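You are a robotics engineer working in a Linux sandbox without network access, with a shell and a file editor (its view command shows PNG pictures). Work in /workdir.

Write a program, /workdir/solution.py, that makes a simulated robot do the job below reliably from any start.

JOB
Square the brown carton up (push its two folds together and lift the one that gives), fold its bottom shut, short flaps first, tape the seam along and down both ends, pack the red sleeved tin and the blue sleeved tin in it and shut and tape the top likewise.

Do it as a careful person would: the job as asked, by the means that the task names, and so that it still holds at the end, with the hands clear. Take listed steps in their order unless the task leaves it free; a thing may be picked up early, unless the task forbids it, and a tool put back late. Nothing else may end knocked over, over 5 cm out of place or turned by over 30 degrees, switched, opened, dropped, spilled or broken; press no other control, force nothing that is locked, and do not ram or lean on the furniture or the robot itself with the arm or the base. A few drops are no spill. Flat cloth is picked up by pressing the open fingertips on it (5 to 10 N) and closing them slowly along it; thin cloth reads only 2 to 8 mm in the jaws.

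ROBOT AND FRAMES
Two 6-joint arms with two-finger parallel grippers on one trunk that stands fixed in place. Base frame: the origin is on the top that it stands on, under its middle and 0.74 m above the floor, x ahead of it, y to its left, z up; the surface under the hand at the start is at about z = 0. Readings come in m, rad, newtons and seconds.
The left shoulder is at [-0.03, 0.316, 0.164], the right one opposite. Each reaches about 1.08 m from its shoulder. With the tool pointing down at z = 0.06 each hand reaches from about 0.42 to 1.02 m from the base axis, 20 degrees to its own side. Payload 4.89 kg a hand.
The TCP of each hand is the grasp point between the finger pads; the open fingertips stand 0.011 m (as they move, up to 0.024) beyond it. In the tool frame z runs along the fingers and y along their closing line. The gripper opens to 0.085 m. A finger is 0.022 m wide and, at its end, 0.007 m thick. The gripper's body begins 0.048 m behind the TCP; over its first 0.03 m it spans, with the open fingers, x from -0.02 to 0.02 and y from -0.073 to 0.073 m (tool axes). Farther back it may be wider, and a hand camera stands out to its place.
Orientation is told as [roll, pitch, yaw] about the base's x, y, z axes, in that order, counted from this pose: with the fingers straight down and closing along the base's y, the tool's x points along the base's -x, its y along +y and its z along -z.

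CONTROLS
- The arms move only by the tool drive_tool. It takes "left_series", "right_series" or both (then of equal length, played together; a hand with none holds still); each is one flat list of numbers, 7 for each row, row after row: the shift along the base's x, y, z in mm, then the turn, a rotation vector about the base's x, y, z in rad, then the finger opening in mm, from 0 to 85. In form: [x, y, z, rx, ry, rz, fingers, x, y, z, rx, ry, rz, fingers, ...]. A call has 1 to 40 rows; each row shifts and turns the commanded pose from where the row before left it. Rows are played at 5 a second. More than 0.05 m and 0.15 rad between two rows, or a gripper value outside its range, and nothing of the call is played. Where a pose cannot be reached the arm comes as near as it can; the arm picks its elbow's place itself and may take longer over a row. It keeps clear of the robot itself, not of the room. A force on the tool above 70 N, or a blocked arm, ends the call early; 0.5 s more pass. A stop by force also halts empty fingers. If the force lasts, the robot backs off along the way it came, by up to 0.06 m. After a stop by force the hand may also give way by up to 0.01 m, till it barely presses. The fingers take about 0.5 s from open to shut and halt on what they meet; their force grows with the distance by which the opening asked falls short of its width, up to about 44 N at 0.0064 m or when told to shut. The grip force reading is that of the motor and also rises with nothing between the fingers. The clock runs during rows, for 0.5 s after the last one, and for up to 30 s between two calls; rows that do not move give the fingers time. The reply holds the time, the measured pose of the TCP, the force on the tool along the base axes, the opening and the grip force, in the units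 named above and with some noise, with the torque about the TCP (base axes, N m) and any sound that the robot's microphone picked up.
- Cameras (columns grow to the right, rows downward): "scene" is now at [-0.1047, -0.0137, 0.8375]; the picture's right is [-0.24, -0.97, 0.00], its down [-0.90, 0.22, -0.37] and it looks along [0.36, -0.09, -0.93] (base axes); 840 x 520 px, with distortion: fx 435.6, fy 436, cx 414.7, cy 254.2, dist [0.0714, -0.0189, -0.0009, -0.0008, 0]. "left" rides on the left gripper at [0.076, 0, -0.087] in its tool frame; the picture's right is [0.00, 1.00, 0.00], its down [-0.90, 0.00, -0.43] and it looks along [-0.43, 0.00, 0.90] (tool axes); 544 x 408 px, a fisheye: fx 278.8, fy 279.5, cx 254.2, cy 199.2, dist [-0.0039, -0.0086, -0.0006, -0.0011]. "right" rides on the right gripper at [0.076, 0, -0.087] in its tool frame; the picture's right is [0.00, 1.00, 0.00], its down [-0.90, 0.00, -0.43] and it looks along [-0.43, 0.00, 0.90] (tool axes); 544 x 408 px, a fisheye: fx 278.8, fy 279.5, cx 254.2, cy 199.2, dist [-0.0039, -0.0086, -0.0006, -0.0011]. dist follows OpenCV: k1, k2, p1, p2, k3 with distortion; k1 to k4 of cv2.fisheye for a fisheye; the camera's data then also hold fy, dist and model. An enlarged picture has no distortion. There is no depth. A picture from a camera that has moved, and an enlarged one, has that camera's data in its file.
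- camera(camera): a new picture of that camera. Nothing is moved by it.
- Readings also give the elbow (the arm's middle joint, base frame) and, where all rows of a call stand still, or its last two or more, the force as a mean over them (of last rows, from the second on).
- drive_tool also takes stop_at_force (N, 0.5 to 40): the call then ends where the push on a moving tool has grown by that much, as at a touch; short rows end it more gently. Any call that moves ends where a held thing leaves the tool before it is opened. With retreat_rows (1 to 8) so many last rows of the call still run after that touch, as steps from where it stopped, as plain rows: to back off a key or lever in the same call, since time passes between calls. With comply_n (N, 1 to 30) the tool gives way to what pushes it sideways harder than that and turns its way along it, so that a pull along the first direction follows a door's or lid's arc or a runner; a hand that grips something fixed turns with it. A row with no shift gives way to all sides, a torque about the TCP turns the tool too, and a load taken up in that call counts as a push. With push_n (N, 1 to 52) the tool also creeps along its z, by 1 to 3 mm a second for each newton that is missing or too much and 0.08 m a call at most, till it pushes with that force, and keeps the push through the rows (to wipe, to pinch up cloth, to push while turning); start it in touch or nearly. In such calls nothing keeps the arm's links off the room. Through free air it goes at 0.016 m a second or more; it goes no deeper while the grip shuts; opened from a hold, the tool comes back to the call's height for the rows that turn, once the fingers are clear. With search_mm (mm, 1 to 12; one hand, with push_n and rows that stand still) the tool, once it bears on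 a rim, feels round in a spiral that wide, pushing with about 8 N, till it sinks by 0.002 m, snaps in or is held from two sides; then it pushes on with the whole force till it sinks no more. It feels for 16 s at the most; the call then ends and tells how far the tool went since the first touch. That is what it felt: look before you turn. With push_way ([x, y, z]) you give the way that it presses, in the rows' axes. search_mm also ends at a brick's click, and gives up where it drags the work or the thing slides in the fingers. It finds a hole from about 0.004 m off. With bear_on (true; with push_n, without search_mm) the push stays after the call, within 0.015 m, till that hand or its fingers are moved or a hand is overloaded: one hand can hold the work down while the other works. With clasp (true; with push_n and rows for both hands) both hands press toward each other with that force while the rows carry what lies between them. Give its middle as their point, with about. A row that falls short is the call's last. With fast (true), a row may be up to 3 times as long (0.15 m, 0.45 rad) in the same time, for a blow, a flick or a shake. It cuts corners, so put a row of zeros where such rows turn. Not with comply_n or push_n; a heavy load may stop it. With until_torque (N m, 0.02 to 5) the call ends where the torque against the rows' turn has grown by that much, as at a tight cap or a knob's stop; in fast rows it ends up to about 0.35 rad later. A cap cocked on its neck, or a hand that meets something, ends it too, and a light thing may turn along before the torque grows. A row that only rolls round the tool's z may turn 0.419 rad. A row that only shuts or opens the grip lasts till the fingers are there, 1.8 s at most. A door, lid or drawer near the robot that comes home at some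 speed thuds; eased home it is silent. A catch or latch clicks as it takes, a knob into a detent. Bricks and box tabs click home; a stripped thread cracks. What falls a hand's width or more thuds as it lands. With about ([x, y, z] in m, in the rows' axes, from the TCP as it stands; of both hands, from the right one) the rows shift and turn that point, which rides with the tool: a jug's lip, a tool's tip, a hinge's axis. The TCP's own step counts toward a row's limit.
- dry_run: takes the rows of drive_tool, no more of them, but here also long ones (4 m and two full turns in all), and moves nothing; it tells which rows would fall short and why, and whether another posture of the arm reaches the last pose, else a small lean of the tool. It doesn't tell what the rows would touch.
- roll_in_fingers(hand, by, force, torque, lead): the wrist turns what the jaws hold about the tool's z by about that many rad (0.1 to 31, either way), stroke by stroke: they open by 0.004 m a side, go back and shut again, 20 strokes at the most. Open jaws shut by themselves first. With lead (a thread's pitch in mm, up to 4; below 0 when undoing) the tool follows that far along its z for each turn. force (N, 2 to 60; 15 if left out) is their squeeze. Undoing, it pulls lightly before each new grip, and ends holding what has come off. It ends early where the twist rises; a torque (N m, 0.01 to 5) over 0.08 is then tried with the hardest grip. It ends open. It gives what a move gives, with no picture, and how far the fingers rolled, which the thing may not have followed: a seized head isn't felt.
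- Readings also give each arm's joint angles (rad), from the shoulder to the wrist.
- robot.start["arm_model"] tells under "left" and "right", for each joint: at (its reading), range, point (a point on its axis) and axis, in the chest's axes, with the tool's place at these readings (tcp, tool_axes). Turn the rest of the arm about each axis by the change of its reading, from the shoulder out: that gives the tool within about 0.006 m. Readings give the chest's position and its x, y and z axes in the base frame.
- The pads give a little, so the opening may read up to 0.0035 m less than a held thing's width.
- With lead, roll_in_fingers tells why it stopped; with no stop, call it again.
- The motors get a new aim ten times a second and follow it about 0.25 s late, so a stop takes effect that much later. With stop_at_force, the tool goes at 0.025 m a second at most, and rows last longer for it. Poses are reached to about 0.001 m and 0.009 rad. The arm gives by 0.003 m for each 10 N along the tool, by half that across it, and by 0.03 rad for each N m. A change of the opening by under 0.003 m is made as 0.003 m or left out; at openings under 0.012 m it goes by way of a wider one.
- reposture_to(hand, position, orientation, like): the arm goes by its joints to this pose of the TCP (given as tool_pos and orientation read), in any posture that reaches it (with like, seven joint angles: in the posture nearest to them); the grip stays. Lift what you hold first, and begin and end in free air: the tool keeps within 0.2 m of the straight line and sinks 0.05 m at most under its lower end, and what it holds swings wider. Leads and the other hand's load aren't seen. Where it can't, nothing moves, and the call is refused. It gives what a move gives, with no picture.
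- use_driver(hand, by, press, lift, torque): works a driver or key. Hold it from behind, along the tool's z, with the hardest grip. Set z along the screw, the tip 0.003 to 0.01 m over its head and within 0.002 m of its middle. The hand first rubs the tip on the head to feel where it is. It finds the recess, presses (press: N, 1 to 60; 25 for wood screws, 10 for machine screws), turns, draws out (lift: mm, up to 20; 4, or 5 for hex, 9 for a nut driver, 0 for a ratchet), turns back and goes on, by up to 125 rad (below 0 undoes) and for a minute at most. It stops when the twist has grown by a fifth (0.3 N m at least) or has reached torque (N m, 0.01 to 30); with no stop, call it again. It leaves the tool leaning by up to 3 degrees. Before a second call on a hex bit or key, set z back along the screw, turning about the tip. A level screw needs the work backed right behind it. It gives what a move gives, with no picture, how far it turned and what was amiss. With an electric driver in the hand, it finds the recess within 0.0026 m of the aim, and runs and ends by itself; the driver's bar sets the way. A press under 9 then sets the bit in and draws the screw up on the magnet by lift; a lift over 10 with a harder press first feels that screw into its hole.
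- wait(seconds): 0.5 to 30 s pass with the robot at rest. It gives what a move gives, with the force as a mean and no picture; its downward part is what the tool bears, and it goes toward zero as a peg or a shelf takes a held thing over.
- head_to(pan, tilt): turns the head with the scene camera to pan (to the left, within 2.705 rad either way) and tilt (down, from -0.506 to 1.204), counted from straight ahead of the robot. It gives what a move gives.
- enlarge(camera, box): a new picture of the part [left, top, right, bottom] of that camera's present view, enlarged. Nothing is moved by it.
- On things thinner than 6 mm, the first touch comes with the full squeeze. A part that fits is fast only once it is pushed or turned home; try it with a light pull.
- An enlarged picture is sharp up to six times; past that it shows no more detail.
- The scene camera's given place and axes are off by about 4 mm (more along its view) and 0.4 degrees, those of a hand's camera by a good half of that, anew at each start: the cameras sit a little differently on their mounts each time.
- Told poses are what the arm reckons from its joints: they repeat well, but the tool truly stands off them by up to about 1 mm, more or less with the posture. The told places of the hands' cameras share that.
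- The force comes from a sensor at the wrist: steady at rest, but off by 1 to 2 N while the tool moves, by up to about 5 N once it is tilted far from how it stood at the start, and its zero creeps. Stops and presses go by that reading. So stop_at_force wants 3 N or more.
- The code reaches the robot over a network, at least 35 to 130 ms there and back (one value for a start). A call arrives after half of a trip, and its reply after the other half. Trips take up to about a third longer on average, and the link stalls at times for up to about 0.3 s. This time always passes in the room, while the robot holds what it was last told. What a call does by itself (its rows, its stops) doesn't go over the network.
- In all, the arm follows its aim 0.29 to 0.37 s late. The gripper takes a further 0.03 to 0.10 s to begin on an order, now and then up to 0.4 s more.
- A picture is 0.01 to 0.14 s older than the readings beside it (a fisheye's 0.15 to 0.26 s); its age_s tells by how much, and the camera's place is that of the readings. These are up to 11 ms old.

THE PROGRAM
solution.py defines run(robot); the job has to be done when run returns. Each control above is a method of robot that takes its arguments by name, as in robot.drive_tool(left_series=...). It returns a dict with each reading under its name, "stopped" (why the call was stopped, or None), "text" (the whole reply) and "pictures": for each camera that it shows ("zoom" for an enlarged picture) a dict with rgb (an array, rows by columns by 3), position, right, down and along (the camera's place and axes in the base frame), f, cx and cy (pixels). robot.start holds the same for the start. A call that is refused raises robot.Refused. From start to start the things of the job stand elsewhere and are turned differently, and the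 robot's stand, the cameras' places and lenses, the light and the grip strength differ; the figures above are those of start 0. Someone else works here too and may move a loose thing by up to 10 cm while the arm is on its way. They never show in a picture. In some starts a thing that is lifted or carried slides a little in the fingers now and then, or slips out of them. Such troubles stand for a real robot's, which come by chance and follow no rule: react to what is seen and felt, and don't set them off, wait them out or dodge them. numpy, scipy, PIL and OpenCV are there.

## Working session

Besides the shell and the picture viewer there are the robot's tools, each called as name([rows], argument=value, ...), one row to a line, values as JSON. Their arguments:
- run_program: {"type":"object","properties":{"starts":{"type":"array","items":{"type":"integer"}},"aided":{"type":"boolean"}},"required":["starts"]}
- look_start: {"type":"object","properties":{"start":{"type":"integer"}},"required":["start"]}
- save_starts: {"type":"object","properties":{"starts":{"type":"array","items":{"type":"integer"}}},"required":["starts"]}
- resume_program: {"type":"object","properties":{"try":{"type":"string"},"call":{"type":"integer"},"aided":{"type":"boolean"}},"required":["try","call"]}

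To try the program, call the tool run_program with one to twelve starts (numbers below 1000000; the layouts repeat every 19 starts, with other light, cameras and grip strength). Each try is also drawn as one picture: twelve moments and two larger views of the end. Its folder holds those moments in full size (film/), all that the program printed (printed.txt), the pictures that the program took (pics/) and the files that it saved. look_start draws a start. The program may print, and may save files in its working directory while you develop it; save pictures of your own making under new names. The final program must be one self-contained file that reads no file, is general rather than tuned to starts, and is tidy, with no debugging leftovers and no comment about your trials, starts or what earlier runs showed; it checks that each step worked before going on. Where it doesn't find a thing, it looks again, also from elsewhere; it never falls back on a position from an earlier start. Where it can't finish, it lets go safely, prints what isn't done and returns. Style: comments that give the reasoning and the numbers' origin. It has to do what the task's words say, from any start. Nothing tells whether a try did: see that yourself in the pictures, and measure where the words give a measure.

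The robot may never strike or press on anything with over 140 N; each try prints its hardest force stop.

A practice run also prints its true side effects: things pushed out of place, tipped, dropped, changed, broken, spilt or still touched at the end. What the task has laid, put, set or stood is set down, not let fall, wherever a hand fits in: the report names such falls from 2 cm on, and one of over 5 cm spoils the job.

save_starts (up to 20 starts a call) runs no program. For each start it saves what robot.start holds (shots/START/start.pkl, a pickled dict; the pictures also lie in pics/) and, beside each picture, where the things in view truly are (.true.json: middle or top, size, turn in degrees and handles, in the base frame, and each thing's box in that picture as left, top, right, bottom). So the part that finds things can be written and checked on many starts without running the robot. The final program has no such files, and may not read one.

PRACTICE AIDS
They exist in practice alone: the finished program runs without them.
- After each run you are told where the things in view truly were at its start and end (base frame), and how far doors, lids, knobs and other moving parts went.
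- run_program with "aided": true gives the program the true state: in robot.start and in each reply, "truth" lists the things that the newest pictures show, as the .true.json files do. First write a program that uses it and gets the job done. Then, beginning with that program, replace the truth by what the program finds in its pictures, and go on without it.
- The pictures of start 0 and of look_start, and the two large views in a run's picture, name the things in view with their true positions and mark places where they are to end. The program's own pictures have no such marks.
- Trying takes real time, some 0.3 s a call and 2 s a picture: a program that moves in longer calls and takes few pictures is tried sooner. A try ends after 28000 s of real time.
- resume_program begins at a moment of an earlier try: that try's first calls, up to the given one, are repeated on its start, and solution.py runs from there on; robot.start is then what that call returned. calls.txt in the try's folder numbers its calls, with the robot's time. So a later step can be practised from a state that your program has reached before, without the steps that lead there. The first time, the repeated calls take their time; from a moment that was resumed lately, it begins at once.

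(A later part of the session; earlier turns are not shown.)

```bash
cd /workdir; sed -n 14,62p src/c_things.py | cut -c1-200; sed -n 1,34p src/e_job.py | cut -c1-200; grep -n "^def find_thing\|^def find_again\|^def find_anywhere\|^def coloured" -A24 src/d_see.py | cut -c1-200
```

```text
TIN = np.array([0.0585, 0.0285, 0.021])   # half sizes
TINS = "red tin", "blue tin"

# The tape gun lies on its side. Its frame is on the table under the middle of its outline, x to the
# nose, y to the roll's side.
ROLLER, ROLLER_RADIUS = np.array([0.141, -0.05, 0.029]), 0.0125
HANDLE_LINE, HANDLE_WIDTH = -0.018, 0.022
GUN_BALLS = np.array(
    [[0.141, -0.05, z, 0.0135] for z in (0.012, 0.029, 0.046)] + [[0.115, -0.035, z, 0.02] for z in (0.018, 0.04)]
    + [[0.085, -0.025, 0.029, 0.034], [-0.015, -0.025, 0.025, 0.033]]
    + [[0.033 + 0.028 * cos(a), 0.0095 + 0.028 * sin(a), 0.029, 0.033] for a in range(0, 360, 60)]
    + [[x, HANDLE_LINE, 0.029, 0.018] for x in np.arange(-0.14, -0.03, 0.025)])
TIN_BALLS = np.array([[x, y, TIN[2], 0.024] for x in (-0.04, 0, 0.04) for y in (-0.01, 0.01)])
BALLS = {"gun": GUN_BALLS, **{name: TIN_BALLS for name in TINS}}
WIDTHS = {"gun": (0.015, 0.029), **{name: (0.035, 0.064) for name in TINS}}   # in the jaws; a fallen tin may lie on its side

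# Blocks of the loose things: middle and half sizes.
BLOCKS = {"gun": [([0.033, 0.0095, 0.029], [0.05, 0.05, 0.029]), ([0.11, -0.035, 0.029], [0.045, 0.028, 0.029]),
                  ([-0.085, HANDLE_LINE, 0.027], [0.068, 0.012, 0.02])],
          "carton": [([FLAT_MIDDLE, 0, 0.006], [0.175, FLAT_HALF_WIDTH, 0.006])],
          **{name: [(TIN[2] * Z, TIN)] for name in TINS}}


def blocks_of(name, place):
    return [(place @ pose(middle), np.array(half)) for middle, half in BLOCKS[name]]


def load_of(name, grip):
    """A held thing as balls in the tool frame; `grip` is the tool's pose in the thing's frame."""
    return laid_out(inverse(grip), BALLS[name])[0]


def drooping(load):
    """The gun's balls in the tool frame, at all angles to which it may pivot between the pads when it is carried flat."""
    nose = np.sign(load[0, 0])
    return laid_out([pose(0 * Z, turn(Y, -nose * angle)) for angle in (0, 22, 45, 68)], load).reshape(-1, 4)


def footprint(x_from, x_to, half_width, step=0.025):
    """A rectangle on the table as a grid of points (balls without size)."""
    return np.array([[x, y, 0.005, 0] for x in sweep(x_from, x_to, step) for y in sweep(-half_width, half_width, step)])


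CARTON_POINTS = footprint(FIXED_FOLD, GIVING_FOLD, FLAT_HALF_WIDTH)


FLAP_SIDES = X, -X, Y, -Y   # the short flaps, then the long ones


# ------------------------------------------------------------------------------------------ plans

def tin_grip(lean, camera, at=0):
    """The tool in a tin's frame: across it and leant along it. The pads bear on its rim alone, so they reach well below that."""
    return pose([at, 0, 2 * TIN[2] - 0.01], leaning(X, lean, camera * X))


def gun_grip(lean, camera, at):
    """The tool in the gun's frame: across the handle, leant towards the nose."""
    return pose([at, HANDLE_LINE, 0.032], leaning(X, lean, camera * X))


# The gun's handle lies too near the right arm's base for an upright hand, so that hand leans over the
# roll, the farther back the more it leans. For taping a hand comes from behind the handle; the right
# one's last joint has the range for that only with its camera underneath.
TAPING_GRIPS = {"left": gun_grip(-44, 1, -0.05), "right": gun_grip(-44, -1, -0.062)}
GUN_GRIPS = [gun_grip(lean, camera, at) for lean, at in ((22, -0.054), (30, -0.058), (12, -0.05), (0, -0.045), (40, -0.07), (-22, -0.05))
             for camera in (1, -1)] + [TAPING_GRIPS["left"]]
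PACKING_GRIPS = [tin_grip(10 * end, end, -0.015 * end) for end in (1, -1)]   # one grip, from either end
TIN_GRIPS = [tin_grip(lean, camera, 0.025 * lean / 45) for lean in (0, 15, -15, 30, -30, 45, -45) for camera in (1, -1)]
HIGH_GRIPS = [raised(grip, 0.014) for grip in TIN_GRIPS]   # for a tin that has fallen among other things
JAWS = {"gun": 0.05, **{name: OPEN for name in TINS}}   # the opening with which the hand comes
APPROACH = 0.08   # a grip is lined up from this far back, where the hand's camera sees the thing whole

LEG = 0.05        # how far the tape goes down each end wall, as the leaflet draws it
START_TILT, END_TILT, CUT_TILT = 5, 50, 36


def lined_up(tool, grip):
    """The tool before a grip. For taping a hand is at the end of its reach and leant far, so it comes straight down."""
    is_for_taping = any(is_near(grip, taping_grip, 0.02, 15) for taping_grip in TAPING_GRIPS.values())
    return raised(tool, APPROACH) if is_for_taping else drawn_back(tool, APPROACH)


329:def find_again(picture, name, places):
330-    """The place and score of a loose thing that is probably where it was, but may have been moved."""
331-    picture, old = without_gun(picture, name, places), places[name]
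332-    near = OUTLINES[name].refine(picture, old, 0.004, (0.012, 5))
333-    far = near if near[1] > PLAIN else find(picture, name, old)
334-    if picture.model == "fisheye":
335-        is_credible = far[1] > FAINT
336-    else:   # from afar and half hidden, a tin also fits when turned on the spot
337-        is_credible = far[1] > FOUND + 0.03 and (name not in TINS or apart(far[0], old)[0] > 0.03)
338-    place, score = far if is_credible and far[1] > near[1] + 0.03 else near
339-    return place @ on_table(0, 0, 180 * (name in TINS and place[:3, 0] @ old[:3, 0] < 0)), score
340-
341-
342-def find_leaflets(picture):
343-    outline, found = leaflet_outline(), []
344-    points = MAP_POINTS[(MAP_POINTS[..., 0] > 0.3) & (MAP_POINTS[..., 0] < 0.62)].reshape(-1, MAP_SHAPE[1], 3)[:, ::3].reshape(-1, 3)
345-    for _ in range(2):
346-        place, score = outline.search(picture, points, [0 * Z], range(-16, 17, 4), 0.006)
347-        found += [place] * int(score > FOUND)
348-        points = points[np.abs(points[:, 1] - place[1, 3]) > 2 * LEAFLET_HALF_WIDTH]
349-    return found
350-
351-
352-def covered(picture, points, blocks):
353-    """Which of the points lie behind one of the blocks in a picture, or within 14 mm of that."""
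```

```bash
cd /workdir; grep -n "class Eyes" -A175 src/d_see.py | cut -c1-200 | sed 's/^[0-9]*-//'
```

```text
401:class Eyes:
    """Takes pictures and finds the things in them."""

    def __init__(self, cell):
        self.cell, self.robot = cell, cell.robot
        self.mount = np.eye(4)   # the scene camera's true pose in its told one
        self.turns = HEAD_TURNS  # the first shows where the work is done
        self.turned = self.overview = None
        self.doubted = {}        # the place at which a thing was missed at the last check

    def clear_view(self, view=0):
        self.cell.fold_back(*self.cell.arms)
        if self.turned != self.turns[view]:
            self.turned = pan, tilt = self.turns[view]
            self.robot.head_to(pan=pan, tilt=tilt)

    def scene_picture(self, data):
        return Picture(data, np.vstack([POST_BALLS, *[arm.balls() + [0, 0, 0, 0.012] for arm in self.cell.arms]]), self.mount)

    def glance(self):
        """A picture past the arms, wherever they are."""
        return self.scene_picture(self.robot.camera(camera="scene")["pictures"]["scene"])

    def look(self, view=0):
        self.clear_view(view)
        picture = self.glance()
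        if view == 0:
            self.overview = picture
        return picture

    def calibrate(self):
        """Correct the scene camera by the blue caps on the arms' bases; untold, it is off by 1 cm on the table."""
        self.clear_view()
        picture = Picture(self.robot.camera(camera="scene")["pictures"]["scene"], NO_LOAD)
        points, outward = circle(0 * Z, 1, 16)
        outline = Outline((any_step, (points * CAP_RADII, outward)))
        caps = [outline.refine(picture, pose(cap), 0.004, (0.024, 0)) for cap in CAPS]
        if min(score for _, score in caps) > FOUND:
            true, shown = ((np.array(points) - picture.position) @ picture.rotation for points in (CAPS, [cap[:3, 3] for cap, _ in caps]))
            # The least turn and shift, weighed by their told spreads, that bring both caps within half a millimetre.
            error = least_squares(lambda error: [*np.cross(unit(Rotation.from_rotvec(error[:3]).apply(shown)), true - error[3:]).ravel() / 0.0005,
                                                 *error / [0.007, 0.007, 0.007, 0.004, 0.004, 0.008]], np.zeros(6)).x
            self.mount = pose(error[3:], Rotation.from_rotvec(error[:3]).as_matrix())

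    def close_up(self, middle, radius):
        """An enlarged part of the scene camera's view."""
        self.clear_view()
        whole = self.overview
        centre, half = whole.project(middle), radius * whole.focal[0] / norm(middle - whole.position)
        size = whole.image.shape[1::-1]
        box = np.clip([centre - half, centre + half], 0, size).ravel()
        return self.scene_picture(self.robot.enlarge(camera="scene", box=[int(edge) for edge in box])["pictures"]["zoom"])

    def hand_picture(self, arm):
        self.cell.wait(0.5)   # its pictures are up to 0.26 s old
        fingers = [[*apply(arm.tool, [0, side * (arm.width / 2 + out), along]), radius] for side in (1, -1)
                   for out, along, radius in ((0.004, 0.01, 0.014), (0.008, -0.008, 0.016), (0.016, -0.03, 0.022), (-0.02, -0.068, 0.025))]
        hiding = np.vstack([fingers, POST_BALLS, self.cell.other(arm).balls()])
        return Picture(self.robot.camera(camera=arm.side)["pictures"][arm.side], hiding)

    def views(self):
        """Pictures of the table from ever other places."""
        yield from map(self.look, range(len(self.turns)))
        left, right = self.cell.arms
        for arm, x, y in ((left, 0.54, -0.03), (right, 0.4, -0.45), (right, 0.3, -0.7), (left, 0.2, 0.08), (left, 0.4, 0.25)):
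            with suppress(Trouble):
                self.cell.travel(arm, pose([x, y, 0.36], TOOL_DOWN))
                yield self.hand_picture(arm)

    def find_things(self, names, known):
        """The places of loose things, and the pictures that it took. `known` are the places of others."""
        places, scores, pictures = {}, dict.fromkeys(sorted(names, key=lambda name: name != "gun"), FOUND), []
        for picture in self.views():
            pictures.append(picture)
            for name in scores:
                place, score = find(without_gun(picture, name, {**known, **places}), name) if scores[name] < SURE else (None, 0)
                if score > scores[name]:
                    places[name], scores[name] = place, score
            if min(scores.values()) > SURE:
                break
        if len(places) < len(names):
            raise Trouble("could not find the " + " and the ".join(sorted(set(names) - set(places))))
        return places, pictures

    def survey(self):
        """Find the loose things, and note all else on the bench as things to keep clear of."""
        cell = self.cell
        # Until the bench has been seen, the hands keep above the leaflets' height and go no farther ahead.
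        cell.drive({arm: [raised(arm.aim, max(0, 0.42 - arm.aim[2, 3]))] for arm in cell.arms})
        cell.blocks["bench"] = [(pose([0.8, 0, 0]), np.array([0.5, 2, 0.3])),
                                (pose(X * (max(arm.tool[0, 3] for arm in cell.arms) + 0.25)), np.array([0.1, 2, 2]))]
        self.calibrate()
        places, pictures = self.find_things(list(OUTLINES), {})
        if places["carton"][1, 3] < SHOULDER[1]:   # the job lies beyond the right arm, at the edge of the first view
            self.turns = sorted(HEAD_TURNS)
            places, more = self.find_things(list(OUTLINES), {})
            pictures += more
        pictures = [picture for picture in pictures if picture.model != "fisheye"]
        leaflets = [place for picture in pictures for place in find_leaflets(picture)]
        cell.clutter = clutter_map(pictures, places, leaflets)
        if leaflets:   # their stands are 17 cm deep, so the wall is no nearer than that behind them
            wall = pose(X * (max(place[0, 3] for place in leaflets) + 0.27)), np.array([0.1, 2, 2])
            cell.blocks["bench"] = [wall, *map(leaflet_block, leaflets)]
        return places

    def check(self, name, place, is_gone):
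        """Stop if a look past or from a hand misses a thing; but not twice running at a place that a clear view has confirmed."""
        before = self.doubted.pop(name, None)
        if (before is None or apart(before, place)[0] > 0.012) and is_gone():
            self.doubted[name] = place
            raise Trouble(f"the {name} is not where it was")

    def loose_thing(self, name, places, arm):
        """Where a thing is that a hand is lined up on; someone may have moved it meanwhile."""
        place, score = find_again(self.hand_picture(arm), name, places)
        self.check(name, places[name], lambda: score < FAINT)
        return places[name] if score < FAINT or is_near(place, places[name], 0.007, 3.5) else place   # that is this camera's own error

    def grip_on_gun(self, arm, grip):
        """The tool's pose in the frame of the gun that it holds, which may have pivoted and slid between the pads."""
        picture, pads = self.hand_picture(arm), pose(arm.tool[:3, 3], axes(arm.tool[:3, 1], arm.tool[:3, 0]))
        near, far = (OUTLINES["gun"].refine(picture, arm.tool @ inverse(grip), 0.003, reach, pads) for reach in ((0.003, 4), (0.024, 16)))
        gun, score = far if far[1] > near[1] + 0.04 else near
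        if score < FOUND:
            raise Trouble("the gun does not show in the fingers")
        return inverse(gun) @ arm.tool

    def flat_carton(self, place):
        """Where exactly the flat carton is, which was seen at this place."""
        return OUTLINES["carton"].refine(self.close_up(apply(place, FLAT_MIDDLE * X), 0.26), place, 0.004, (0.008, 2))[0]

    def box(self, picture, shapes):
        """Where the box is and what shape it has, from this picture or else from others; and a close-up of it."""
        for picture in chain([picture], self.views()):
            box, score = find_box(picture, shapes, self.cell.clutter)
            if score > BOX_FOUND:
                picture = self.close_up(box.frame[:3, 3], 0.22)
                # Card against card shows little, so it takes the close-up to tell which flaps are folded.
                box = best_fit(picture, [box.but(folded=folded) for folded in {shape.folded for shape in shapes}])[0]
                return fit_box(picture, fit_shape(picture, box))[0], picture
        raise Trouble("could not find the box")

    def tins_in(self, box, arm):
        """The tins whose sleeves show on the floor of the box, to a hand above it."""
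        points = footprint(-INNER[0] + 0.01, INNER[0] - 0.01, INNER[1] - 0.01, 0.004)[:, :3] + Z * 2 * TIN[2]
        colours, seen = self.hand_picture(arm).sample(apply(box.ground(), points), 0.002)
        colours = colours[seen > 0.95] - np.median(colours[seen > 0.95], 0)
        # A sleeve's top is a sixth of that area; a third of one will do.
        return {name for name, colour in zip(TINS, (RED, BLUE / 1.5)) if (colours @ colour > 0.5).sum() > len(points) / 18}
```

```bash
cd /workdir; while pgrep -f kmock.py >/dev/null; do sleep 5; done; cat /tmp/kall_094.txt | cut -c1-420
```

```text
0  OK sim 868 cpu 40 n21   W[0.3,-0.02,45.0] S[0.28,-0.06,-83.0,-0.06] T[0.31,-0.04,25.0]+1 14s ['gunway49', 'gunway50']  
1  OK sim 821 cpu 29 n20   W[0.29,-0.0,45.0] S[0.3,0.14,-100.0,0.06] T[0.29,-0.0,45.0]+1 10s ['gunway20']  
2  OK sim 1091 cpu 85 n25 {'steer': 4}  W[0.37,-0.48,65.0] S[0.36,-0.51,-96.0,-0.61] T[0.39,-0.42,5.0]+1 42s ['gunway20', 'peek-1r'] {'it bottom up': 4, 'the box over': 6, 's long flaps': 6} [('tape the bottom', ['tape', 'fold_back'], (-0.002, 'w2-Oupper', 'left'))]
3  OK sim 860 cpu 42 n20   W[0.29,-0.0,45.0] S[0.3,-0.02,-83.0,-0.02] T[0.29,-0.0,45.0]+1 19s ['gunway35', 'gunway36']  
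4  OK sim 888 cpu 42 n21   W[0.34,-0.07,45.0] S[0.33,-0.1,-90.0,-0.1] T[0.31,-0.08,5.0]+1 15s ['gunway51', 'peek-1l']  
5  OK sim 942 cpu 55 n22   W[0.34,-0.07,45.0] S[0.28,-0.08,-83.0,-0.08] T[0.33,-0.08,25.0]+1 10s ['gunway47', 'peek-1l', 'gunway52']  
6  OK sim 912 cpu 67 n21   W[0.32,-0.12,55.0] S[0.3,-0.11,-86.0,-0.11] T[0.33,-0.12,25.0]+1 31s ['gunway40', 'peek-1l'] {'e the carton': 5} 
7  OK sim 880 cpu 46 n21   W[0.34,-0.07,45.0] S[0.33,-0.1,-90.0,-0.1] T[0.33,-0.08,25.0]+1 17s ['gunway30', 'peek-1l']  
8  OK sim 874 cpu 46 n21   W[0.34,-0.07,45.0] S[0.33,-0.1,-90.0,-0.1] T[0.33,-0.08,25.0]+1 15s ['gunway30', 'peek-1l', 'gunway29']  
9  OK sim 827 cpu 46 n20   W[0.29,-0.0,45.0] S[0.3,-0.02,-83.0,-0.02] T[0.29,-0.0,45.0]+1 21s ['gunway29', 'gunway30']  
10  OK sim 842 cpu 36 n20   W[0.29,-0.0,45.0] S[0.3,0.08,-90.0,0.0] T[0.29,-0.0,45.0]+1 14s ['gunway35', 'gunway34']  
11  OK sim 884 cpu 45 n21   W[0.34,-0.07,45.0] S[0.33,-0.1,-90.0,-0.1] T[0.33,-0.08,25.0]+1 17s ['gunway35', 'peek-1l']  
12  OK sim 857 cpu 47 n20   W[0.29,-0.0,45.0] S[0.3,-0.02,-83.0,-0.02] T[0.29,-0.0,45.0]+1 21s ['gunway36', 'gunway37']  
13  OK sim 922 cpu 58 n23   W[0.3,-0.02,45.0] S[0.23,-0.04,-76.0,-0.08] T[0.26,-0.08,25.0]+1 19s ['gunway55', 'gunway24', 'gunway19']  
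14  OK sim 925 cpu 56 n23   W[0.3,-0.02,45.0] S[0.26,-0.02,-83.0,-0.06] T[0.23,-0.08,25.0]+1 21s ['gunway51', 'gunway21', 'gunway19']  
15  OK sim 859 cpu 44 n20   W[0.29,-0.0,45.0] S[0.3,-0.02,-83.0,-0.02] T[0.29,-0.0,45.0]+1 18s ['gunway34']  
16  OK sim 844 cpu 44 n20   W[0.29,-0.0,45.0] S[0.3,-0.02,-83.0,-0.02] T[0.29,-0.0,45.0]+1 19s ['gunway26']  
17  OK sim 854 cpu 47 n20   W[0.29,-0.0,45.0] S[0.3,-0.02,-83.0,-0.02] T[0.29,-0.0,45.0]+1 17s ['gunway33', 'gunway34']  
18  OK sim 905 cpu 41 n22   W[0.29,-0.0,45.0] S[0.23,-0.04,-76.0,-0.08] T[0.28,-0.04,25.0]+1 18s ['gunway22', 'gunway24']  
```

```bash
cd /workdir; python - <<'EOF'
exec(open('/tmp/ed1.py').read())
sub('e_job.py','at under 12 degrees','at under 10 degrees')
sub('e_job.py','< sin(12) * norm(sight)','< sin(10) * norm(sight)')
EOF
sed -i 's/S.sin(12)\*S.norm/S.sin(10)*S.norm/' dev/kmock.py; python dev/build.py dev; python -c "import ast;ast.parse(open('solution.py').read())"; cp -r src /tmp/src_095
```

```text
(no output)
```

run_program(starts=[249,268,247,251,252,253,254,260,261,265], aided=true)

```text
start 249: the program ran to its end; ended at 1619 s after 534 calls; force stops 0; side effects: none; picture: runs/088_start249/film.png
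truly, at the start (base frame, m): red sleeved tin middle [0.213, -0.409, 0.021], turned -15.0 degrees; brown carton inside top [0.135, -0.673, 0.079], turned -44.0 degrees; blue sleeved tin middle [0.483, -0.457, 0.021], turned -83.0 degrees; red tape gun middle [0.268, -0.961, 0.029], turned 17.0 degrees; brown carton back bottom flap middle [0.212, -0.809, 0.011], turned to 0.0 degrees (shut 90.0, open 0.0); leaflet middle [0.597, 0.05, 0.133], turned -90.0 degrees; brown carton back wall middle [0.274, -0.745, 0.011], turned to 178.0 degrees (shut 90.0, open 0.0); flat strap middle [0.466, 0.05, 0.015], turned -90.0 degrees; flat strap middle [0.418, 0.05, 0.015], turned -90.0 degrees; brown carton front bottom flap middle [0.104, -0.704, 0.002], turned to 0.0 degrees (shut 90.0, open 0.0); tack pin middle [0.324, -0.205, 0.025], turned -90.0 degrees; end handle middle [0.425, -0.218, 0.009], turned -90.0 degrees; brown carton left bottom flap middle [0.089, -0.684, 0.008], turned to 0.0 degrees (shut 90.0, open 0.0); brown carton right top flap middle [0.351, -0.702, 0.004], turned to -0.0 degrees (shut 90.0, open 0.0); brown carton back top flap middle [0.336, -0.682, 0.011], turned to 0.0 degrees (shut 90.0, open 0.0); tack pin middle [0.324, -0.25, 0.025], turned -90.0 degrees
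truly, at the end (base frame, m): brown carton middle [0.314, -0.428, 0.052], turned 45.0 degrees
truly, parts that move: brown carton back bottom flap turns from 90 (shut) to 0 (open) degrees: 0 at the start, -1.3 to 90.3 on the way, 90 at the end; brown carton back wall turns from 90 (shut) to 0 (open) degrees: 178 at the start, 45 to 178 on the way, 90.2 at the end; brown carton front bottom flap turns from 90 (shut) to 0 (open) degrees: 0 at the start, -0.5 to 90.3 on the way, 90 at the end; brown carton left bottom flap turns from 90 (shut) to 0 (open) degrees: 0 at the start, 0 to 116.6 on the way, 89.7 at the end; brown carton right top flap turns from 90 (shut) to 0 (open) degrees: -0 at the start, -0 to 114.5 on the way, 90 at the end; brown carton back top flap turns from 90 (shut) to 0 (open) degrees: 0 at the start, 0 to 90.3 on the way, 90.2 at the end; brown carton front top flap turns from 90 (shut) to 0 (open) degrees: 0 at the start, -1.6 to 90.3 on the way, 90.3 at the end; brown carton left top flap turns from 90 (shut) to 0 (open) degrees: 0 at the start, 0 to 116 on the way, 90 at the end
Letting go and looking again: a move was stopped (stopped in row 8 (left hand): the force on the tool changed by as much as was asked; the commanded pose now lies on the row's line, as far along as the tool got).
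Letting go and looking again: a move was stopped (stopped in row 8 (left hand): the force on the tool changed by as much as was asked; the commanded pose now lies on the row's line, as far along as the tool got).
Letting go and looking again: a move was stopped (stopped in row 8 (left hand): the force on the tool changed by as much as was asked; the commanded pose now lies on the row's line, as far along as the tool got).
Letting go and looking again: a move was stopped (stopped in row 8 (left hand): the force on the tool changed by as much as was asked; the commanded pose now lies on the row's line, as far along as the tool got).
  return _methods._mean(a, axis=axis, dtype=dtype,
  ret = um.true_divide(
done
steps 11@406 12@439 13@521 real 2216

start 268: the program ran to its end; ended at 1534 s after 505 calls; force stops 0; side effects: none; picture: runs/088_start268/film.png
truly, at the start (base frame, m): red sleeved tin middle [0.213, -0.409, 0.021], turned -15.0 degrees; brown carton inside top [0.135, -0.673, 0.079], turned -44.0 degrees; blue sleeved tin middle [0.483, -0.457, 0.021], turned -83.0 degrees; leaflet middle [0.597, 0.05, 0.133], turned -90.0 degrees; brown carton back bottom flap middle [0.212, -0.809, 0.011], turned to 0.0 degrees (shut 90.0, open 0.0); brown carton front bottom flap middle [0.104, -0.704, 0.002], turned to 0.0 degrees (shut 90.0, open 0.0); brown carton left bottom flap middle [0.089, -0.684, 0.008], turned to 0.0 degrees (shut 90.0, open 0.0); brown carton back wall middle [0.274, -0.745, 0.011], turned to 178.0 degrees (shut 90.0, open 0.0); brown carton left wall middle [0.148, -0.623, 0.008], turned to 2.0 degrees (shut 90.0, open 0.0); flat strap middle [0.466, 0.05, 0.015], turned -90.0 degrees; flat strap middle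 [0.418, 0.05, 0.015], turned -90.0 degrees; red tape gun middle [0.268, -0.961, 0.029], turned 17.0 degrees; brown carton back top flap middle [0.336, -0.682, 0.011], turned to 0.0 degrees (shut 90.0, open 0.0); brown carton right top flap middle [0.351, -0.702, 0.004], turned to -0.0 degrees (shut 90.0, open 0.0); brown carton left top flap middle [0.208, -0.563, 0.008], turned to 0.0 degrees (shut 90.0, open 0.0); brown carton front top flap middle [0.228, -0.577, 0.002], turned to 0.0 degrees (shut 90.0, open 0.0)
truly, at the end (base frame, m): brown carton middle [0.314, -0.425, 0.052], turned 45.0 degrees
truly, parts that move: brown carton back bottom flap turns from 90 (shut) to 0 (open) degrees: 0 at the start, 0 to 90.3 on the way, 90 at the end; brown carton front bottom flap turns from 90 (shut) to 0 (open) degrees: 0 at the start, 0 to 90.3 on the way, 90 at the end; brown carton left bottom flap turns from 90 (shut) to 0 (open) degrees: 0 at the start, 0 to 115.1 on the way, 89.7 at the end; brown carton back wall turns from 90 (shut) to 0 (open) degrees: 178 at the start, 45 to 178 on the way, 90.2 at the end; brown carton left wall turns from 90 (shut) to 0 (open) degrees: 2 at the start, 2 to 135 on the way, 89.8 at the end; brown carton back top flap turns from 90 (shut) to 0 (open) degrees: 0 at the start, -0.1 to 90.3 on the way, 90.3 at the end; brown carton right top flap turns from 90 (shut) to 0 (open) degrees: -0 at the start, -0 to 115 on the way, 90 at the end; brown carton left top flap turns from 90 (shut) to 0 (open) degrees: 0 at the start, 0 to 116.2 on the way, 90 at the end
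Letting go and looking again: the red tin is not where it was.
  return _methods._mean(a, axis=axis, dtype=dtype,
  ret = um.true_divide(
done
steps 11@373 12@407 13@489 real 2040

start 247: the program ran to its end; ended at 211 s after 107 calls; force stops 0; side effects: none; picture: runs/088_start247/film.png
truly, at the start (base frame, m): brown carton middle [0.188, -0.232, 0.002], turned -116.0 degrees; red sleeved tin middle [0.139, 0.017, 0.021], turned -73.0 degrees; brown carton inside top [0.148, -0.212, 0.079], turned -116.0 degrees; blue sleeved tin middle [0.326, 0.025, 0.021], turned -56.0 degrees; round pie tin middle [0.57, -0.65, 0.023], turned -90.0 degrees; leaflet middle [0.551, -0.326, 0.133], turned -90.0 degrees; red tape gun middle [0.21, -0.597, 0.029], turned -13.0 degrees; round pie tin middle [0.565, 0.055, 0.023], turned -90.0 degrees; thumb nut middle [0.274, 0.145, 0.018], turned -90.0 degrees; end handle middle [0.375, 0.157, 0.009], turned -90.0 degrees; thumb nut middle [0.231, 0.145, 0.018], turned -90.0 degrees; tack pin middle [0.274, 0.2, 0.025], turned -90.0 degrees; brown carton left top flap middle [0.276, -0.247, 0.008], turned to 0.0 degrees (shut 90.0, open 0.0); brown carton left wall middle [0.199, -0.209, 0.008], turned to 2.0 degrees (shut 90.0, open 0.0); thumb nut middle [0.188, 0.145, 0.018], turned -90.0 degrees; tack pin middle [0.231, 0.2, 0.025], turned -90.0 degrees
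truly, at the end (base frame, m): brown carton middle [0.188, -0.232, 0.002], turned -116.0 degrees; red sleeved tin middle [-0.041, 0.217, 0.021], turned 135.0 degrees; brown carton inside top [0.148, -0.212, 0.079], turned -116.0 degrees; blue sleeved tin middle [0.055, 0.161, 0.021], turned 0.0 degrees
truly, parts that move: brown carton left top flap turns from 90 (shut) to 0 (open) degrees: 0 at the start, 0 to 0 on the way, 0 at the end; brown carton left wall turns from 90 (shut) to 0 (open) degrees: 2 at the start, 2 to 2 on the way, 2 at the end; brown carton left bottom flap turns from 90 (shut) to 0 (open) degrees: 0 at the start, 0 to 0 on the way, 0 at the end; brown carton front bottom flap turns from 90 (shut) to 0 (open) degrees: 0 at the start, 0 to 0 on the way, 0 at the end
Letting go and looking again: no free way.
Letting go and looking again: no free way.
Letting go and looking again: no free way.
Letting go and looking again: no free way.
Letting go and looking again: no free way.
Letting go and looking again: no free way.
Letting go and looking again: no room to square the carton.
Letting go and looking again: no room to square the carton.
Letting go and looking again: no room to square the carton.
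Letting go and looking again: no room to square the carton.
Letting go and looking again: no room to square the carton.
Letting go and looking again: no room to square the carton.
GAVE UP in 2 square the carton : it did not work in 6 tries [('accomplish', 2522)]
steps 0@0 1@8 2@8 real 463

start 251: the program ran to its end; ended at 1173 s after 416 calls; force stops 0; side effects: none; picture: runs/088_start251/film.png
truly, at the start (base frame, m): brown carton middle [0.212, -0.233, 0.002], turned -58.0 degrees; red sleeved tin middle [0.155, -0.039, 0.021], turned 139.0 degrees; brown carton inside top [0.174, -0.257, 0.079], turned -58.0 degrees; blue sleeved tin middle [0.411, -0.003, 0.021], turned -76.0 degrees; red tape gun middle [0.258, -0.601, 0.029], turned 30.0 degrees; round pie tin middle [0.615, 0.005, 0.023], turned -90.0 degrees; leaflet middle [0.572, -0.31, 0.133], turned -89.0 degrees; round pie tin middle [0.62, -0.7, 0.023], turned -90.0 degrees; round pie tin middle [0.62, 0.13, 0.023], turned -90.0 degrees; brown carton right wall middle [0.303, -0.383, 0.004], turned to 2.0 degrees (shut 90.0, open 0.0); brown carton right top flap middle [0.376, -0.338, 0.004], turned to -0.0 degrees (shut 90.0, open 0.0); brown carton back wall middle [0.29, -0.361, 0.011], turned to 178.0 degrees (shut 90.0, open 0.0); brown carton back top flap middle [0.366, -0.314, 0.011], turned to 0.0 degrees (shut 90.0, open 0.0); end handle middle [0.425, 0.107, 0.009], turned -90.0 degrees; brown carton right bottom flap middle [0.231, -0.427, 0.004], turned to -0.0 degrees (shut 90.0, open 0.0); brown carton back bottom flap middle [0.215, -0.408, 0.011], turned to 0.0 degrees (shut 90.0, open 0.0)
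truly, at the end (base frame, m): brown carton middle [0.286, -0.018, 0.052], turned 42.0 degrees
truly, parts that move: brown carton right wall turns from 90 (shut) to 0 (open) degrees: 2 at the start, 2 to 135 on the way, 89.5 at the end; brown carton right top flap turns from 90 (shut) to 0 (open) degrees: -0 at the start, -0 to 114.5 on the way, 90 at the end; brown carton back wall turns from 90 (shut) to 0 (open) degrees: 178 at the start, 45 to 178 on the way, 90.5 at the end; brown carton back top flap turns from 90 (shut) to 0 (open) degrees: 0 at the start, 0 to 90.3 on the way, 90.3 at the end; brown carton right bottom flap turns from 90 (shut) to 0 (open) degrees: -0 at the start, -0 to 117.6 on the way, 89.7 at the end; brown carton back bottom flap turns from 90 (shut) to 0 (open) degrees: 0 at the start, 0 to 90.3 on the way, 90 at the end; brown carton left top flap turns from 90 (shut) to 0 (open) degrees: 0 at the start, 0 to 114.4 on the way, 90 at the end; brown carton front top flap turns from 90 (shut) to 0 (open) degrees: 0 at the start, -0.2 to 90.3 on the way, 90.3 at the end
done
steps 11@300 12@332 13@401 real 1624

start 252: the program ran to its end; ended at 1372 s after 457 calls; force stops 0; side effects: none; picture: runs/088_start252/film.png
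truly, at the start (base frame, m): brown carton middle [0.309, -0.267, 0.002], turned -92.0 degrees; red sleeved tin middle [0.299, -0.048, 0.021], turned 4.0 degrees; brown carton inside top [0.265, -0.265, 0.079], turned -92.0 degrees; blue sleeved tin middle [0.429, 0.0, 0.021], turned -70.0 degrees; leaflet middle [0.532, -0.359, 0.133], turned -91.0 degrees; round pie tin middle [0.615, 0.005, 0.023], turned -90.0 degrees; end handle middle [0.425, 0.107, 0.009], turned -90.0 degrees; brown carton back top flap middle [0.392, -0.42, 0.011], turned to 0.0 degrees (shut 90.0, open 0.0); thumb nut middle [0.324, 0.095, 0.018], turned -90.0 degrees; tack pin middle [0.324, 0.15, 0.025], turned -90.0 degrees; round pie tin middle [0.62, 0.13, 0.023], turned -90.0 degrees; red tape gun middle [0.229, -0.578, 0.029], turned -5.0 degrees; thumb nut middle [0.281, 0.095, 0.018], turned -90.0 degrees; brown carton back wall middle [0.303, -0.417, 0.011], turned to 178.0 degrees (shut 90.0, open 0.0); end handle middle [0.425, 0.182, 0.009], turned -90.0 degrees; brown carton left top flap middle [0.395, -0.245, 0.008], turned to 0.0 degrees (shut 90.0, open 0.0)
truly, at the end (base frame, m): brown carton middle [0.28, -0.02, 0.052], turned 43.0 degrees; brown carton inside top [0.332, -0.076, 0.008], turned 43.0 degrees
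truly, parts that move: brown carton back top flap turns from 90 (shut) to 0 (open) degrees: 0 at the start, 0 to 90.3 on the way, 90.3 at the end; brown carton back wall turns from 90 (shut) to 0 (open) degrees: 178 at the start, 45.3 to 178 on the way, 91.2 at the end; brown carton left top flap turns from 90 (shut) to 0 (open) degrees: 0 at the start, 0 to 115.3 on the way, 90 at the end; brown carton front top flap turns from 90 (shut) to 0 (open) degrees: 0 at the start, 0 to 90.3 on the way, 90.3 at the end; brown carton left wall turns from 90 (shut) to 0 (open) degrees: 2 at the start, 2 to 134.7 on the way, 88.8 at the end; brown carton left bottom flap turns from 90 (shut) to 0 (open) degrees: 0 at the start, 0 to 117.4 on the way, 89.7 at the end; brown carton front bottom flap turns from 90 (shut) to 0 (open) degrees: 0 at the start, -5.9 to 90.3 on the way, 90 at the end; brown carton back bottom flap turns from 90 (shut) to 0 (open) degrees: 0 at the start, -6.1 to 90.3 on the way, 90 at the end
Letting go and looking again: the blue tin is not where it was.
Letting go and looking again: the carton is not where it was.
done
steps 11@347 12@377 13@443 real 1893

start 253: the program ran to its end; ended at 1313 s after 437 calls; force stops 0; side effects: none; picture: runs/088_start253/film.png
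truly, at the start (base frame, m): brown carton middle [0.086, -0.244, 0.002], turned -7.0 degrees; red sleeved tin middle [0.2, -0.065, 0.021], turned 18.0 degrees; brown carton inside top [0.081, -0.289, 0.079], turned -7.0 degrees; blue sleeved tin middle [0.432, -0.045, 0.021], turned 35.0 degrees; round pie tin middle [0.565, -0.045, 0.023], turned -90.0 degrees; end handle middle [0.375, 0.057, 0.009], turned -90.0 degrees; round pie tin middle [0.57, 0.08, 0.023], turned -90.0 degrees; leaflet middle [0.54, -0.412, 0.133], turned -88.0 degrees; round pie tin middle [0.57, -0.75, 0.023], turned -90.0 degrees; thumb nut middle [0.274, 0.045, 0.018], turned -90.0 degrees; end handle middle [0.375, 0.132, 0.009], turned -90.0 degrees; brown carton right top flap middle [0.27, -0.18, 0.004], turned to -0.0 degrees (shut 90.0, open 0.0); tack pin middle [0.274, 0.1, 0.025], turned -90.0 degrees; brown carton back top flap middle [0.245, -0.173, 0.011], turned to 0.0 degrees (shut 90.0, open 0.0); thumb nut middle [0.231, 0.045, 0.018], turned -90.0 degrees; tack pin middle [0.274, 0.145, 0.025], turned -90.0 degrees
truly, at the end (base frame, m): brown carton middle [0.253, -0.065, 0.052], turned 55.0 degrees; brown carton inside top [0.315, -0.109, 0.008], turned 55.0 degrees
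truly, parts that move: brown carton right top flap turns from 90 (shut) to 0 (open) degrees: -0 at the start, -0 to 115.4 on the way, 90 at the end; brown carton back top flap turns from 90 (shut) to 0 (open) degrees: 0 at the start, -4.9 to 90.3 on the way, 90.3 at the end; brown carton left top flap turns from 90 (shut) to 0 (open) degrees: 0 at the start, 0 to 115.5 on the way, 90 at the end; brown carton front top flap turns from 90 (shut) to 0 (open) degrees: 0 at the start, -5.4 to 90.3 on the way, 90.3 at the end; brown carton back wall turns from 90 (shut) to 0 (open) degrees: 178 at the start, 45 to 178 on the way, 90.4 at the end; brown carton right wall turns from 90 (shut) to 0 (open) degrees: 2 at the start, 2 to 135 on the way, 89.6 at the end; brown carton left wall turns from 90 (shut) to 0 (open) degrees: 2 at the start, 2 to 135 on the way, 89.6 at the end; brown carton back bottom flap turns from 90 (shut) to 0 (open) degrees: 0 at the start, -5.9 to 90.3 on the way, 90 at the end
done
steps 11@320 12@353 13@423 real 1885

start 254: the program ran to its end; ended at 1295 s after 482 calls; force stops 0; side effects: none; picture: runs/088_start254/film.png
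truly, at the start (base frame, m): red sleeved tin middle [0.107, -0.09, 0.021], turned -79.0 degrees; brown carton inside top [0.298, -0.195, 0.079], turned -128.0 degrees; blue sleeved tin middle [0.416, -0.023, 0.021], turned -165.0 degrees; leaflet middle [0.586, -0.37, 0.133], turned -91.0 degrees; round pie tin middle [0.62, -0.7, 0.023], turned -90.0 degrees; thumb nut middle [0.324, 0.095, 0.018], turned -90.0 degrees; brown carton left bottom flap middle [0.281, -0.15, 0.008], turned to 0.0 degrees (shut 90.0, open 0.0); thumb nut middle [0.281, 0.095, 0.018], turned -90.0 degrees; brown carton left wall middle [0.349, -0.202, 0.008], turned to 2.0 degrees (shut 90.0, open 0.0); end handle middle [0.425, 0.107, 0.009], turned -90.0 degrees; tack pin middle [0.324, 0.15, 0.025], turned -90.0 degrees; thumb nut middle [0.238, 0.095, 0.018], turned -90.0 degrees; tack pin middle [0.281, 0.15, 0.025], turned -90.0 degrees; brown carton front bottom flap middle [0.263, -0.168, 0.002], turned to 0.0 degrees (shut 90.0, open 0.0); brown carton left top flap middle [0.416, -0.254, 0.008], turned to 0.0 degrees (shut 90.0, open 0.0); tack pin middle [0.238, 0.15, 0.025], turned -90.0 degrees
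truly, at the end (base frame, m): brown carton middle [0.286, -0.026, 0.052], turned 42.0 degrees
truly, parts that move: brown carton left bottom flap turns from 90 (shut) to 0 (open) degrees: 0 at the start, 0 to 115.7 on the way, 89.7 at the end; brown carton left wall turns from 90 (shut) to 0 (open) degrees: 2 at the start, 2 to 135 on the way, 88.9 at the end; brown carton front bottom flap turns from 90 (shut) to 0 (open) degrees: 0 at the start, -0.1 to 90.3 on the way, 90 at the end; brown carton left top flap turns from 90 (shut) to 0 (open) degrees: 0 at the start, 0 to 114.5 on the way, 90 at the end; brown carton front top flap turns from 90 (shut) to 0 (open) degrees: 0 at the start, -0.4 to 90.3 on the way, 90.3 at the end; brown carton back bottom flap turns from 90 (shut) to 0 (open) degrees: 0 at the start, 0 to 90.3 on the way, 90 at the end; brown carton back wall turns from 90 (shut) to 0 (open) degrees: 178 at the start, 45 to 178 on the way, 91.1 at the end; brown carton back top flap turns from 90 (shut) to 0 (open) degrees: 0 at the start, 0 to 90.3 on the way, 90.3 at the end
Letting go and looking again: the blue tin is not where it was.
Letting go and looking again: the red tin is not where it was.
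Letting go and looking again: the carton is not where it was.
Letting go and looking again: a move was stopped (stopped in row 11 (left hand): the force on the tool changed by as much as was asked; the commanded pose now lies on the row's line, as far along as the tool got).
done
steps 11@368 12@401 13@468 real 1819

start 260: the program ran to its end; ended at 1366 s after 470 calls; force stops 0; side effects: none; picture: runs/088_start260/film.png
truly, at the start (base frame, m): brown carton middle [0.281, -0.217, 0.002], turned -113.0 degrees; red sleeved tin middle [0.181, 0.02, 0.021], turned -172.0 degrees; brown carton inside top [0.24, -0.199, 0.079], turned -113.0 degrees; blue sleeved tin middle [0.428, 0.068, 0.021], turned 66.0 degrees; round pie tin middle [0.57, -0.65, 0.023], turned -90.0 degrees; leaflet middle [0.522, -0.263, 0.133], turned -98.0 degrees; brown carton back top flap middle [0.305, -0.389, 0.011], turned to 0.0 degrees (shut 90.0, open 0.0); round pie tin middle [0.565, 0.055, 0.023], turned -90.0 degrees; red tape gun middle [0.189, -0.587, 0.029], turned -9.0 degrees; round pie tin middle [0.57, 0.18, 0.023], turned -90.0 degrees; brown carton front top flap middle [0.363, -0.251, 0.002], turned to 0.0 degrees (shut 90.0, open 0.0); brown carton back wall middle [0.223, -0.355, 0.011], turned to 178.0 degrees (shut 90.0, open 0.0); brown carton left top flap middle [0.369, -0.226, 0.008], turned to 0.0 degrees (shut 90.0, open 0.0); end handle middle [0.375, 0.157, 0.009], turned -90.0 degrees; end handle middle [0.375, 0.232, 0.009], turned -90.0 degrees; brown carton left wall middle [0.29, -0.193, 0.008], turned to 2.0 degrees (shut 90.0, open 0.0)
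truly, at the end (base frame, m): brown carton middle [0.25, 0.038, 0.052], turned 43.0 degrees
truly, parts that move: brown carton back top flap turns from 90 (shut) to 0 (open) degrees: 0 at the start, 0 to 90.3 on the way, 90.3 at the end; brown carton front top flap turns from 90 (shut) to 0 (open) degrees: 0 at the start, -0.8 to 90.3 on the way, 90.3 at the end; brown carton back wall turns from 90 (shut) to 0 (open) degrees: 178 at the start, 45 to 178 on the way, 90.2 at the end; brown carton left top flap turns from 90 (shut) to 0 (open) degrees: 0 at the start, 0 to 115.6 on the way, 90 at the end; brown carton left wall turns from 90 (shut) to 0 (open) degrees: 2 at the start, 2 to 135 on the way, 89.8 at the end; brown carton left bottom flap turns from 90 (shut) to 0 (open) degrees: 0 at the start, 0 to 116.4 on the way, 89.7 at the end; brown carton front bottom flap turns from 90 (shut) to 0 (open) degrees: 0 at the start, -0.1 to 90.3 on the way, 90 at the end; brown carton back bottom flap turns from 90 (shut) to 0 (open) degrees: 0 at the start, 0 to 90.3 on the way, 90 at the end
Letting go and looking again: a move was stopped (stopped in row 7 (left hand): the force on the tool changed by as much as was asked; the commanded pose now lies on the row's line, as far along as the tool got).
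done
steps 11@340 12@371 13@445 real 1928

start 261: the program ran to its end; ended at 1332 s after 468 calls; force stops 0; side effects: none; picture: runs/088_start261/film.png
truly, at the start (base frame, m): brown carton middle [0.166, -0.21, 0.002], turned -86.0 degrees; red sleeved tin middle [0.147, 0.007, 0.021], turned -118.0 degrees; brown carton inside top [0.122, -0.213, 0.079], turned -86.0 degrees; blue sleeved tin middle [0.435, 0.021, 0.021], turned 115.0 degrees; leaflet middle [0.519, -0.265, 0.133], turned -87.0 degrees; round pie tin middle [0.565, 0.055, 0.023], turned -90.0 degrees; brown carton left top flap middle [0.249, -0.178, 0.008], turned to 0.0 degrees (shut 90.0, open 0.0); brown carton front top flap middle [0.255, -0.203, 0.002], turned to 0.0 degrees (shut 90.0, open 0.0); end handle middle [0.375, 0.157, 0.009], turned -90.0 degrees; red tape gun middle [0.216, -0.574, 0.029], turned -10.0 degrees; round pie tin middle [0.57, 0.18, 0.023], turned -90.0 degrees; thumb nut middle [0.274, 0.145, 0.018], turned -90.0 degrees; brown carton left wall middle [0.164, -0.184, 0.008], turned to 2.0 degrees (shut 90.0, open 0.0); thumb nut middle [0.231, 0.145, 0.018], turned -90.0 degrees; brown carton back top flap middle [0.266, -0.352, 0.011], turned to 0.0 degrees (shut 90.0, open 0.0); tack pin middle [0.274, 0.2, 0.025], turned -90.0 degrees
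truly, at the end (base frame, m): brown carton middle [0.252, 0.039, 0.052], turned 44.0 degrees
truly, parts that move: brown carton left top flap turns from 90 (shut) to 0 (open) degrees: 0 at the start, 0 to 114.4 on the way, 90 at the end; brown carton front top flap turns from 90 (shut) to 0 (open) degrees: 0 at the start, -1.2 to 90.3 on the way, 90.3 at the end; brown carton left wall turns from 90 (shut) to 0 (open) degrees: 2 at the start, 2 to 135 on the way, 89.2 at the end; brown carton back top flap turns from 90 (shut) to 0 (open) degrees: 0 at the start, 0 to 90.3 on the way, 90.3 at the end; brown carton left bottom flap turns from 90 (shut) to 0 (open) degrees: 0 at the start, 0 to 117.5 on the way, 89.7 at the end; brown carton front bottom flap turns from 90 (shut) to 0 (open) degrees: 0 at the start, -0.1 to 90.3 on the way, 90 at the end; brown carton back wall turns from 90 (shut) to 0 (open) degrees: 178 at the start, 45 to 178 on the way, 90.8 at the end; brown carton right wall turns from 90 (shut) to 0 (open) degrees: 2 at the start, 2 to 135 on the way, 89.2 at the end
Letting go and looking again: the blue tin is not where it was.
done
steps 11@342 12@375 13@455 real 1924

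start 265: the program ran to its end; ended at 1169 s after 411 calls; force stops 0; side effects: none; picture: runs/088_start265/film.png
truly, at the start (base frame, m): brown carton middle [0.204, -0.159, 0.002], turned -62.0 degrees; red sleeved tin middle [0.142, 0.051, 0.021], turned -167.0 degrees; brown carton inside top [0.164, -0.18, 0.079], turned -62.0 degrees; blue sleeved tin middle [0.454, -0.025, 0.021], turned -129.0 degrees; round pie tin middle [0.615, 0.105, 0.023], turned -90.0 degrees; leaflet middle [0.525, -0.321, 0.133], turned -92.0 degrees; red tape gun middle [0.249, -0.548, 0.029], turned 2.0 degrees; round pie tin middle [0.62, 0.23, 0.023], turned -90.0 degrees; brown carton right wall middle [0.286, -0.314, 0.004], turned to 2.0 degrees (shut 90.0, open 0.0); end handle middle [0.425, 0.207, 0.009], turned -90.0 degrees; brown carton right top flap middle [0.361, -0.274, 0.004], turned to -0.0 degrees (shut 90.0, open 0.0); round pie tin middle [0.62, -0.6, 0.023], turned -90.0 degrees; brown carton back wall middle [0.274, -0.291, 0.011], turned to 178.0 degrees (shut 90.0, open 0.0); brown carton back top flap middle [0.352, -0.25, 0.011], turned to -0.0 degrees (shut 90.0, open 0.0); brown carton right bottom flap middle [0.211, -0.353, 0.004], turned to -0.0 degrees (shut 90.0, open 0.0); brown carton back bottom flap middle [0.195, -0.333, 0.011], turned to 0.0 degrees (shut 90.0, open 0.0)
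truly, at the end (base frame, m): brown carton middle [0.241, 0.052, 0.052], turned 42.0 degrees
truly, parts that move: brown carton right wall turns from 90 (shut) to 0 (open) degrees: 2 at the start, 2 to 133.5 on the way, 88.8 at the end; brown carton right top flap turns from 90 (shut) to 0 (open) degrees: -0 at the start, -0 to 115 on the way, 90 at the end; brown carton back wall turns from 90 (shut) to 0 (open) degrees: 178 at the start, 46.5 to 178 on the way, 91.2 at the end; brown carton back top flap turns from 90 (shut) to 0 (open) degrees: -0 at the start, -0.7 to 90.3 on the way, 90.1 at the end; brown carton right bottom flap turns from 90 (shut) to 0 (open) degrees: -0 at the start, -0 to 117.9 on the way, 89.7 at the end; brown carton back bottom flap turns from 90 (shut) to 0 (open) degrees: 0 at the start, 0 to 90.3 on the way, 90 at the end; brown carton front top flap turns from 90 (shut) to 0 (open) degrees: 0 at the start, -0.1 to 90.3 on the way, 90.3 at the end; brown carton left top flap turns from 90 (shut) to 0 (open) degrees: 0 at the start, 0 to 115.1 on the way, 90 at the end
done
steps 11@296 12@329 13@398 real 1687
```

```bash
cd /workdir
W=230 dev/l.sh 088_start247 1 2 | tail -42 | cut -c1-230
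```

```text
66 open:2073/grip:567 t=181 |r p[290,-386,501] F[0.6,-1.0,-0.6] M[0.0,0.07,-0.01] w85.2
  again carton (301 632 -90.9) 0.57 was (316 633 -90.3) true (188 -232 -116.0)
68 let_go:2037/withdraw:597 t=182 |l p[290,385,503] F[1.4,-0.1,0.4] M[0.04,0.12,0.09] w85.2 |r p[290,-386,501] F[0.7,-1.0,-0.6] M[0.01,0.1,-0.02] w85.2
  carton (304 636 -90.4) true (188 -232 -116.0)
  again blue tin (53 161 90.6) 0.54 was (52 160 93.8) true (55 161 90.0)
  !!TROUBLE ('no room to square the carton',) square:2248 squaring_site:1651 best:1527
71 open:2073/grip:567 t=184 |l p[290,385,503] F[1.3,0.1,0.5] M[0.02,0.1,0.06] w85.2
72 open:2073/grip:567 t=186 |r p[290,-386,501] F[0.6,-0.9,-0.6] M[-0.01,0.08,-0.02] w85.2
  again carton (300 630 -90.5) 0.58 was (304 636 -90.4) true (188 -232 -116.0)
74 let_go:2037/withdraw:597 t=187 |l p[290,385,503] F[1.3,0.0,0.3] M[0.03,0.11,0.07] w85.2 |r p[290,-386,501] F[0.4,-0.9,-0.7] M[-0.01,0.04,0.0] w85.2
  carton (303 636 -90.2) true (188 -232 -116.0)
  !!TROUBLE ('no room to square the carton',) square:2248 squaring_site:1651 best:1527
77 open:2073/grip:567 t=189 |l p[290,385,503] F[1.2,0.1,0.4] M[0.01,0.08,0.07] w85.2
78 open:2073/grip:567 t=190 |r p[290,-386,501] F[0.5,-1.0,-0.5] M[0.01,0.07,-0.01] w85.2
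80 let_go:2037/withdraw:597 t=191 |l p[290,385,503] F[1.4,-0.2,0.4] M[0.06,0.11,0.09] w85.2 |r p[290,-386,501] F[0.7,-1.0,-0.6] M[0.0,0.09,-0.02] w85.2
  carton (303 636 -90.2) true (188 -232 -116.0)
  !!TROUBLE ('no room to square the carton',) square:2248 squaring_site:1651 best:1527
83 open:2073/grip:567 t=193 |l p[290,385,503] F[1.3,-0.1,0.4] M[0.02,0.11,0.08] w85.2
84 open:2073/grip:567 t=195 |r p[290,-386,501] F[0.5,-0.9,-0.7] M[-0.02,0.06,-0.03] w85.2
  again carton (300 630 -90.5) 0.57 was (303 636 -90.2) true (188 -232 -116.0)
86 let_go:2037/withdraw:597 t=196 |l p[290,385,503] F[1.5,0.0,0.5] M[0.01,0.14,0.09] w85.2 |r p[290,-386,501] F[0.4,-0.7,-0.7] M[-0.03,0.04,-0.01] w85.2
  carton (303 633 -90.1) true (188 -232 -116.0)
  !!TROUBLE ('no room to square the carton',) square:2248 squaring_site:1651 best:1527
89 open:2073/grip:567 t=198 |l p[290,385,503] F[1.3,0.0,0.3] M[0.03,0.1,0.06] w85.2
90 open:2073/grip:567 t=200 |r p[290,-386,501] F[0.4,-0.9,-0.7] M[-0.01,0.05,-0.01] w85.2
92 let_go:2037/withdraw:597 t=201 |l p[290,385,503] F[1.2,-0.1,0.3] M[0.04,0.1,0.08] w85.2 |r p[290,-386,501] F[0.4,-0.9,-0.7] M[-0.01,0.05,-0.01] w85.2
  carton (304 636 -90.4) true (188 -232 -116.0)
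  again blue tin (52 160 93.7) 0.55 was (53 161 90.5) true (55 161 90.0)
  !!TROUBLE ('no room to square the carton',) square:2248 squaring_site:1651 best:1527
95 open:2073/grip:567 t=203 |l p[290,385,503] F[1.0,-0.3,0.1] M[0.07,0.06,0.08] w85.2
96 open:2073/grip:567 t=204 |r p[290,-386,501] F[0.6,-0.8,-0.5] M[-0.02,0.07,-0.02] w85.2
98 let_go:2037/withdraw:597 t=206 |l p[290,385,503] F[1.3,-0.2,0.3] M[0.05,0.1,0.09] w85.2 |r p[290,-386,501] F[0.5,-0.9,-0.6] M[-0.02,0.06,-0.02] w85.2
  carton (304 637 -90.3) true (188 -232 -116.0)
  again blue tin (53 161 90.6) 0.54 was (52 160 93.7) true (55 161 90.0)
  !!TROUBLE ('no room to square the carton',) square:2248 squaring_site:1651 best:1527
101 open:2073/grip:567 t=208 |l p[290,385,503] F[1.2,-0.3,0.5] M[0.04,0.11,0.09] w85.2
102 open:2073/grip:567 t=209 |r p[290,-386,501] F[0.4,-1.1,-0.4] M[0.02,0.07,0.0] w85.2
  again carton (301 630 -90.6) 0.58 was (304 637 -90.3) true (188 -232 -116.0)
104 let_go:2037/withdraw:597 t=210 |l p[290,385,503] F[1.3,-0.1,0.3] M[0.04,0.1,0.09] w85.2 |r p[290,-386,501] F[0.4,-0.9,-0.4] M[0.01,0.07,0.0] w85.2
  carton (304 635 -90.3) true (188 -232 -116.0)
  again blue tin (52 160 93.7) 0.54 was (53 161 90.6) true (55 161 90.0)
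  !!TROUBLE ('it did not work in 6 tries',) 
```

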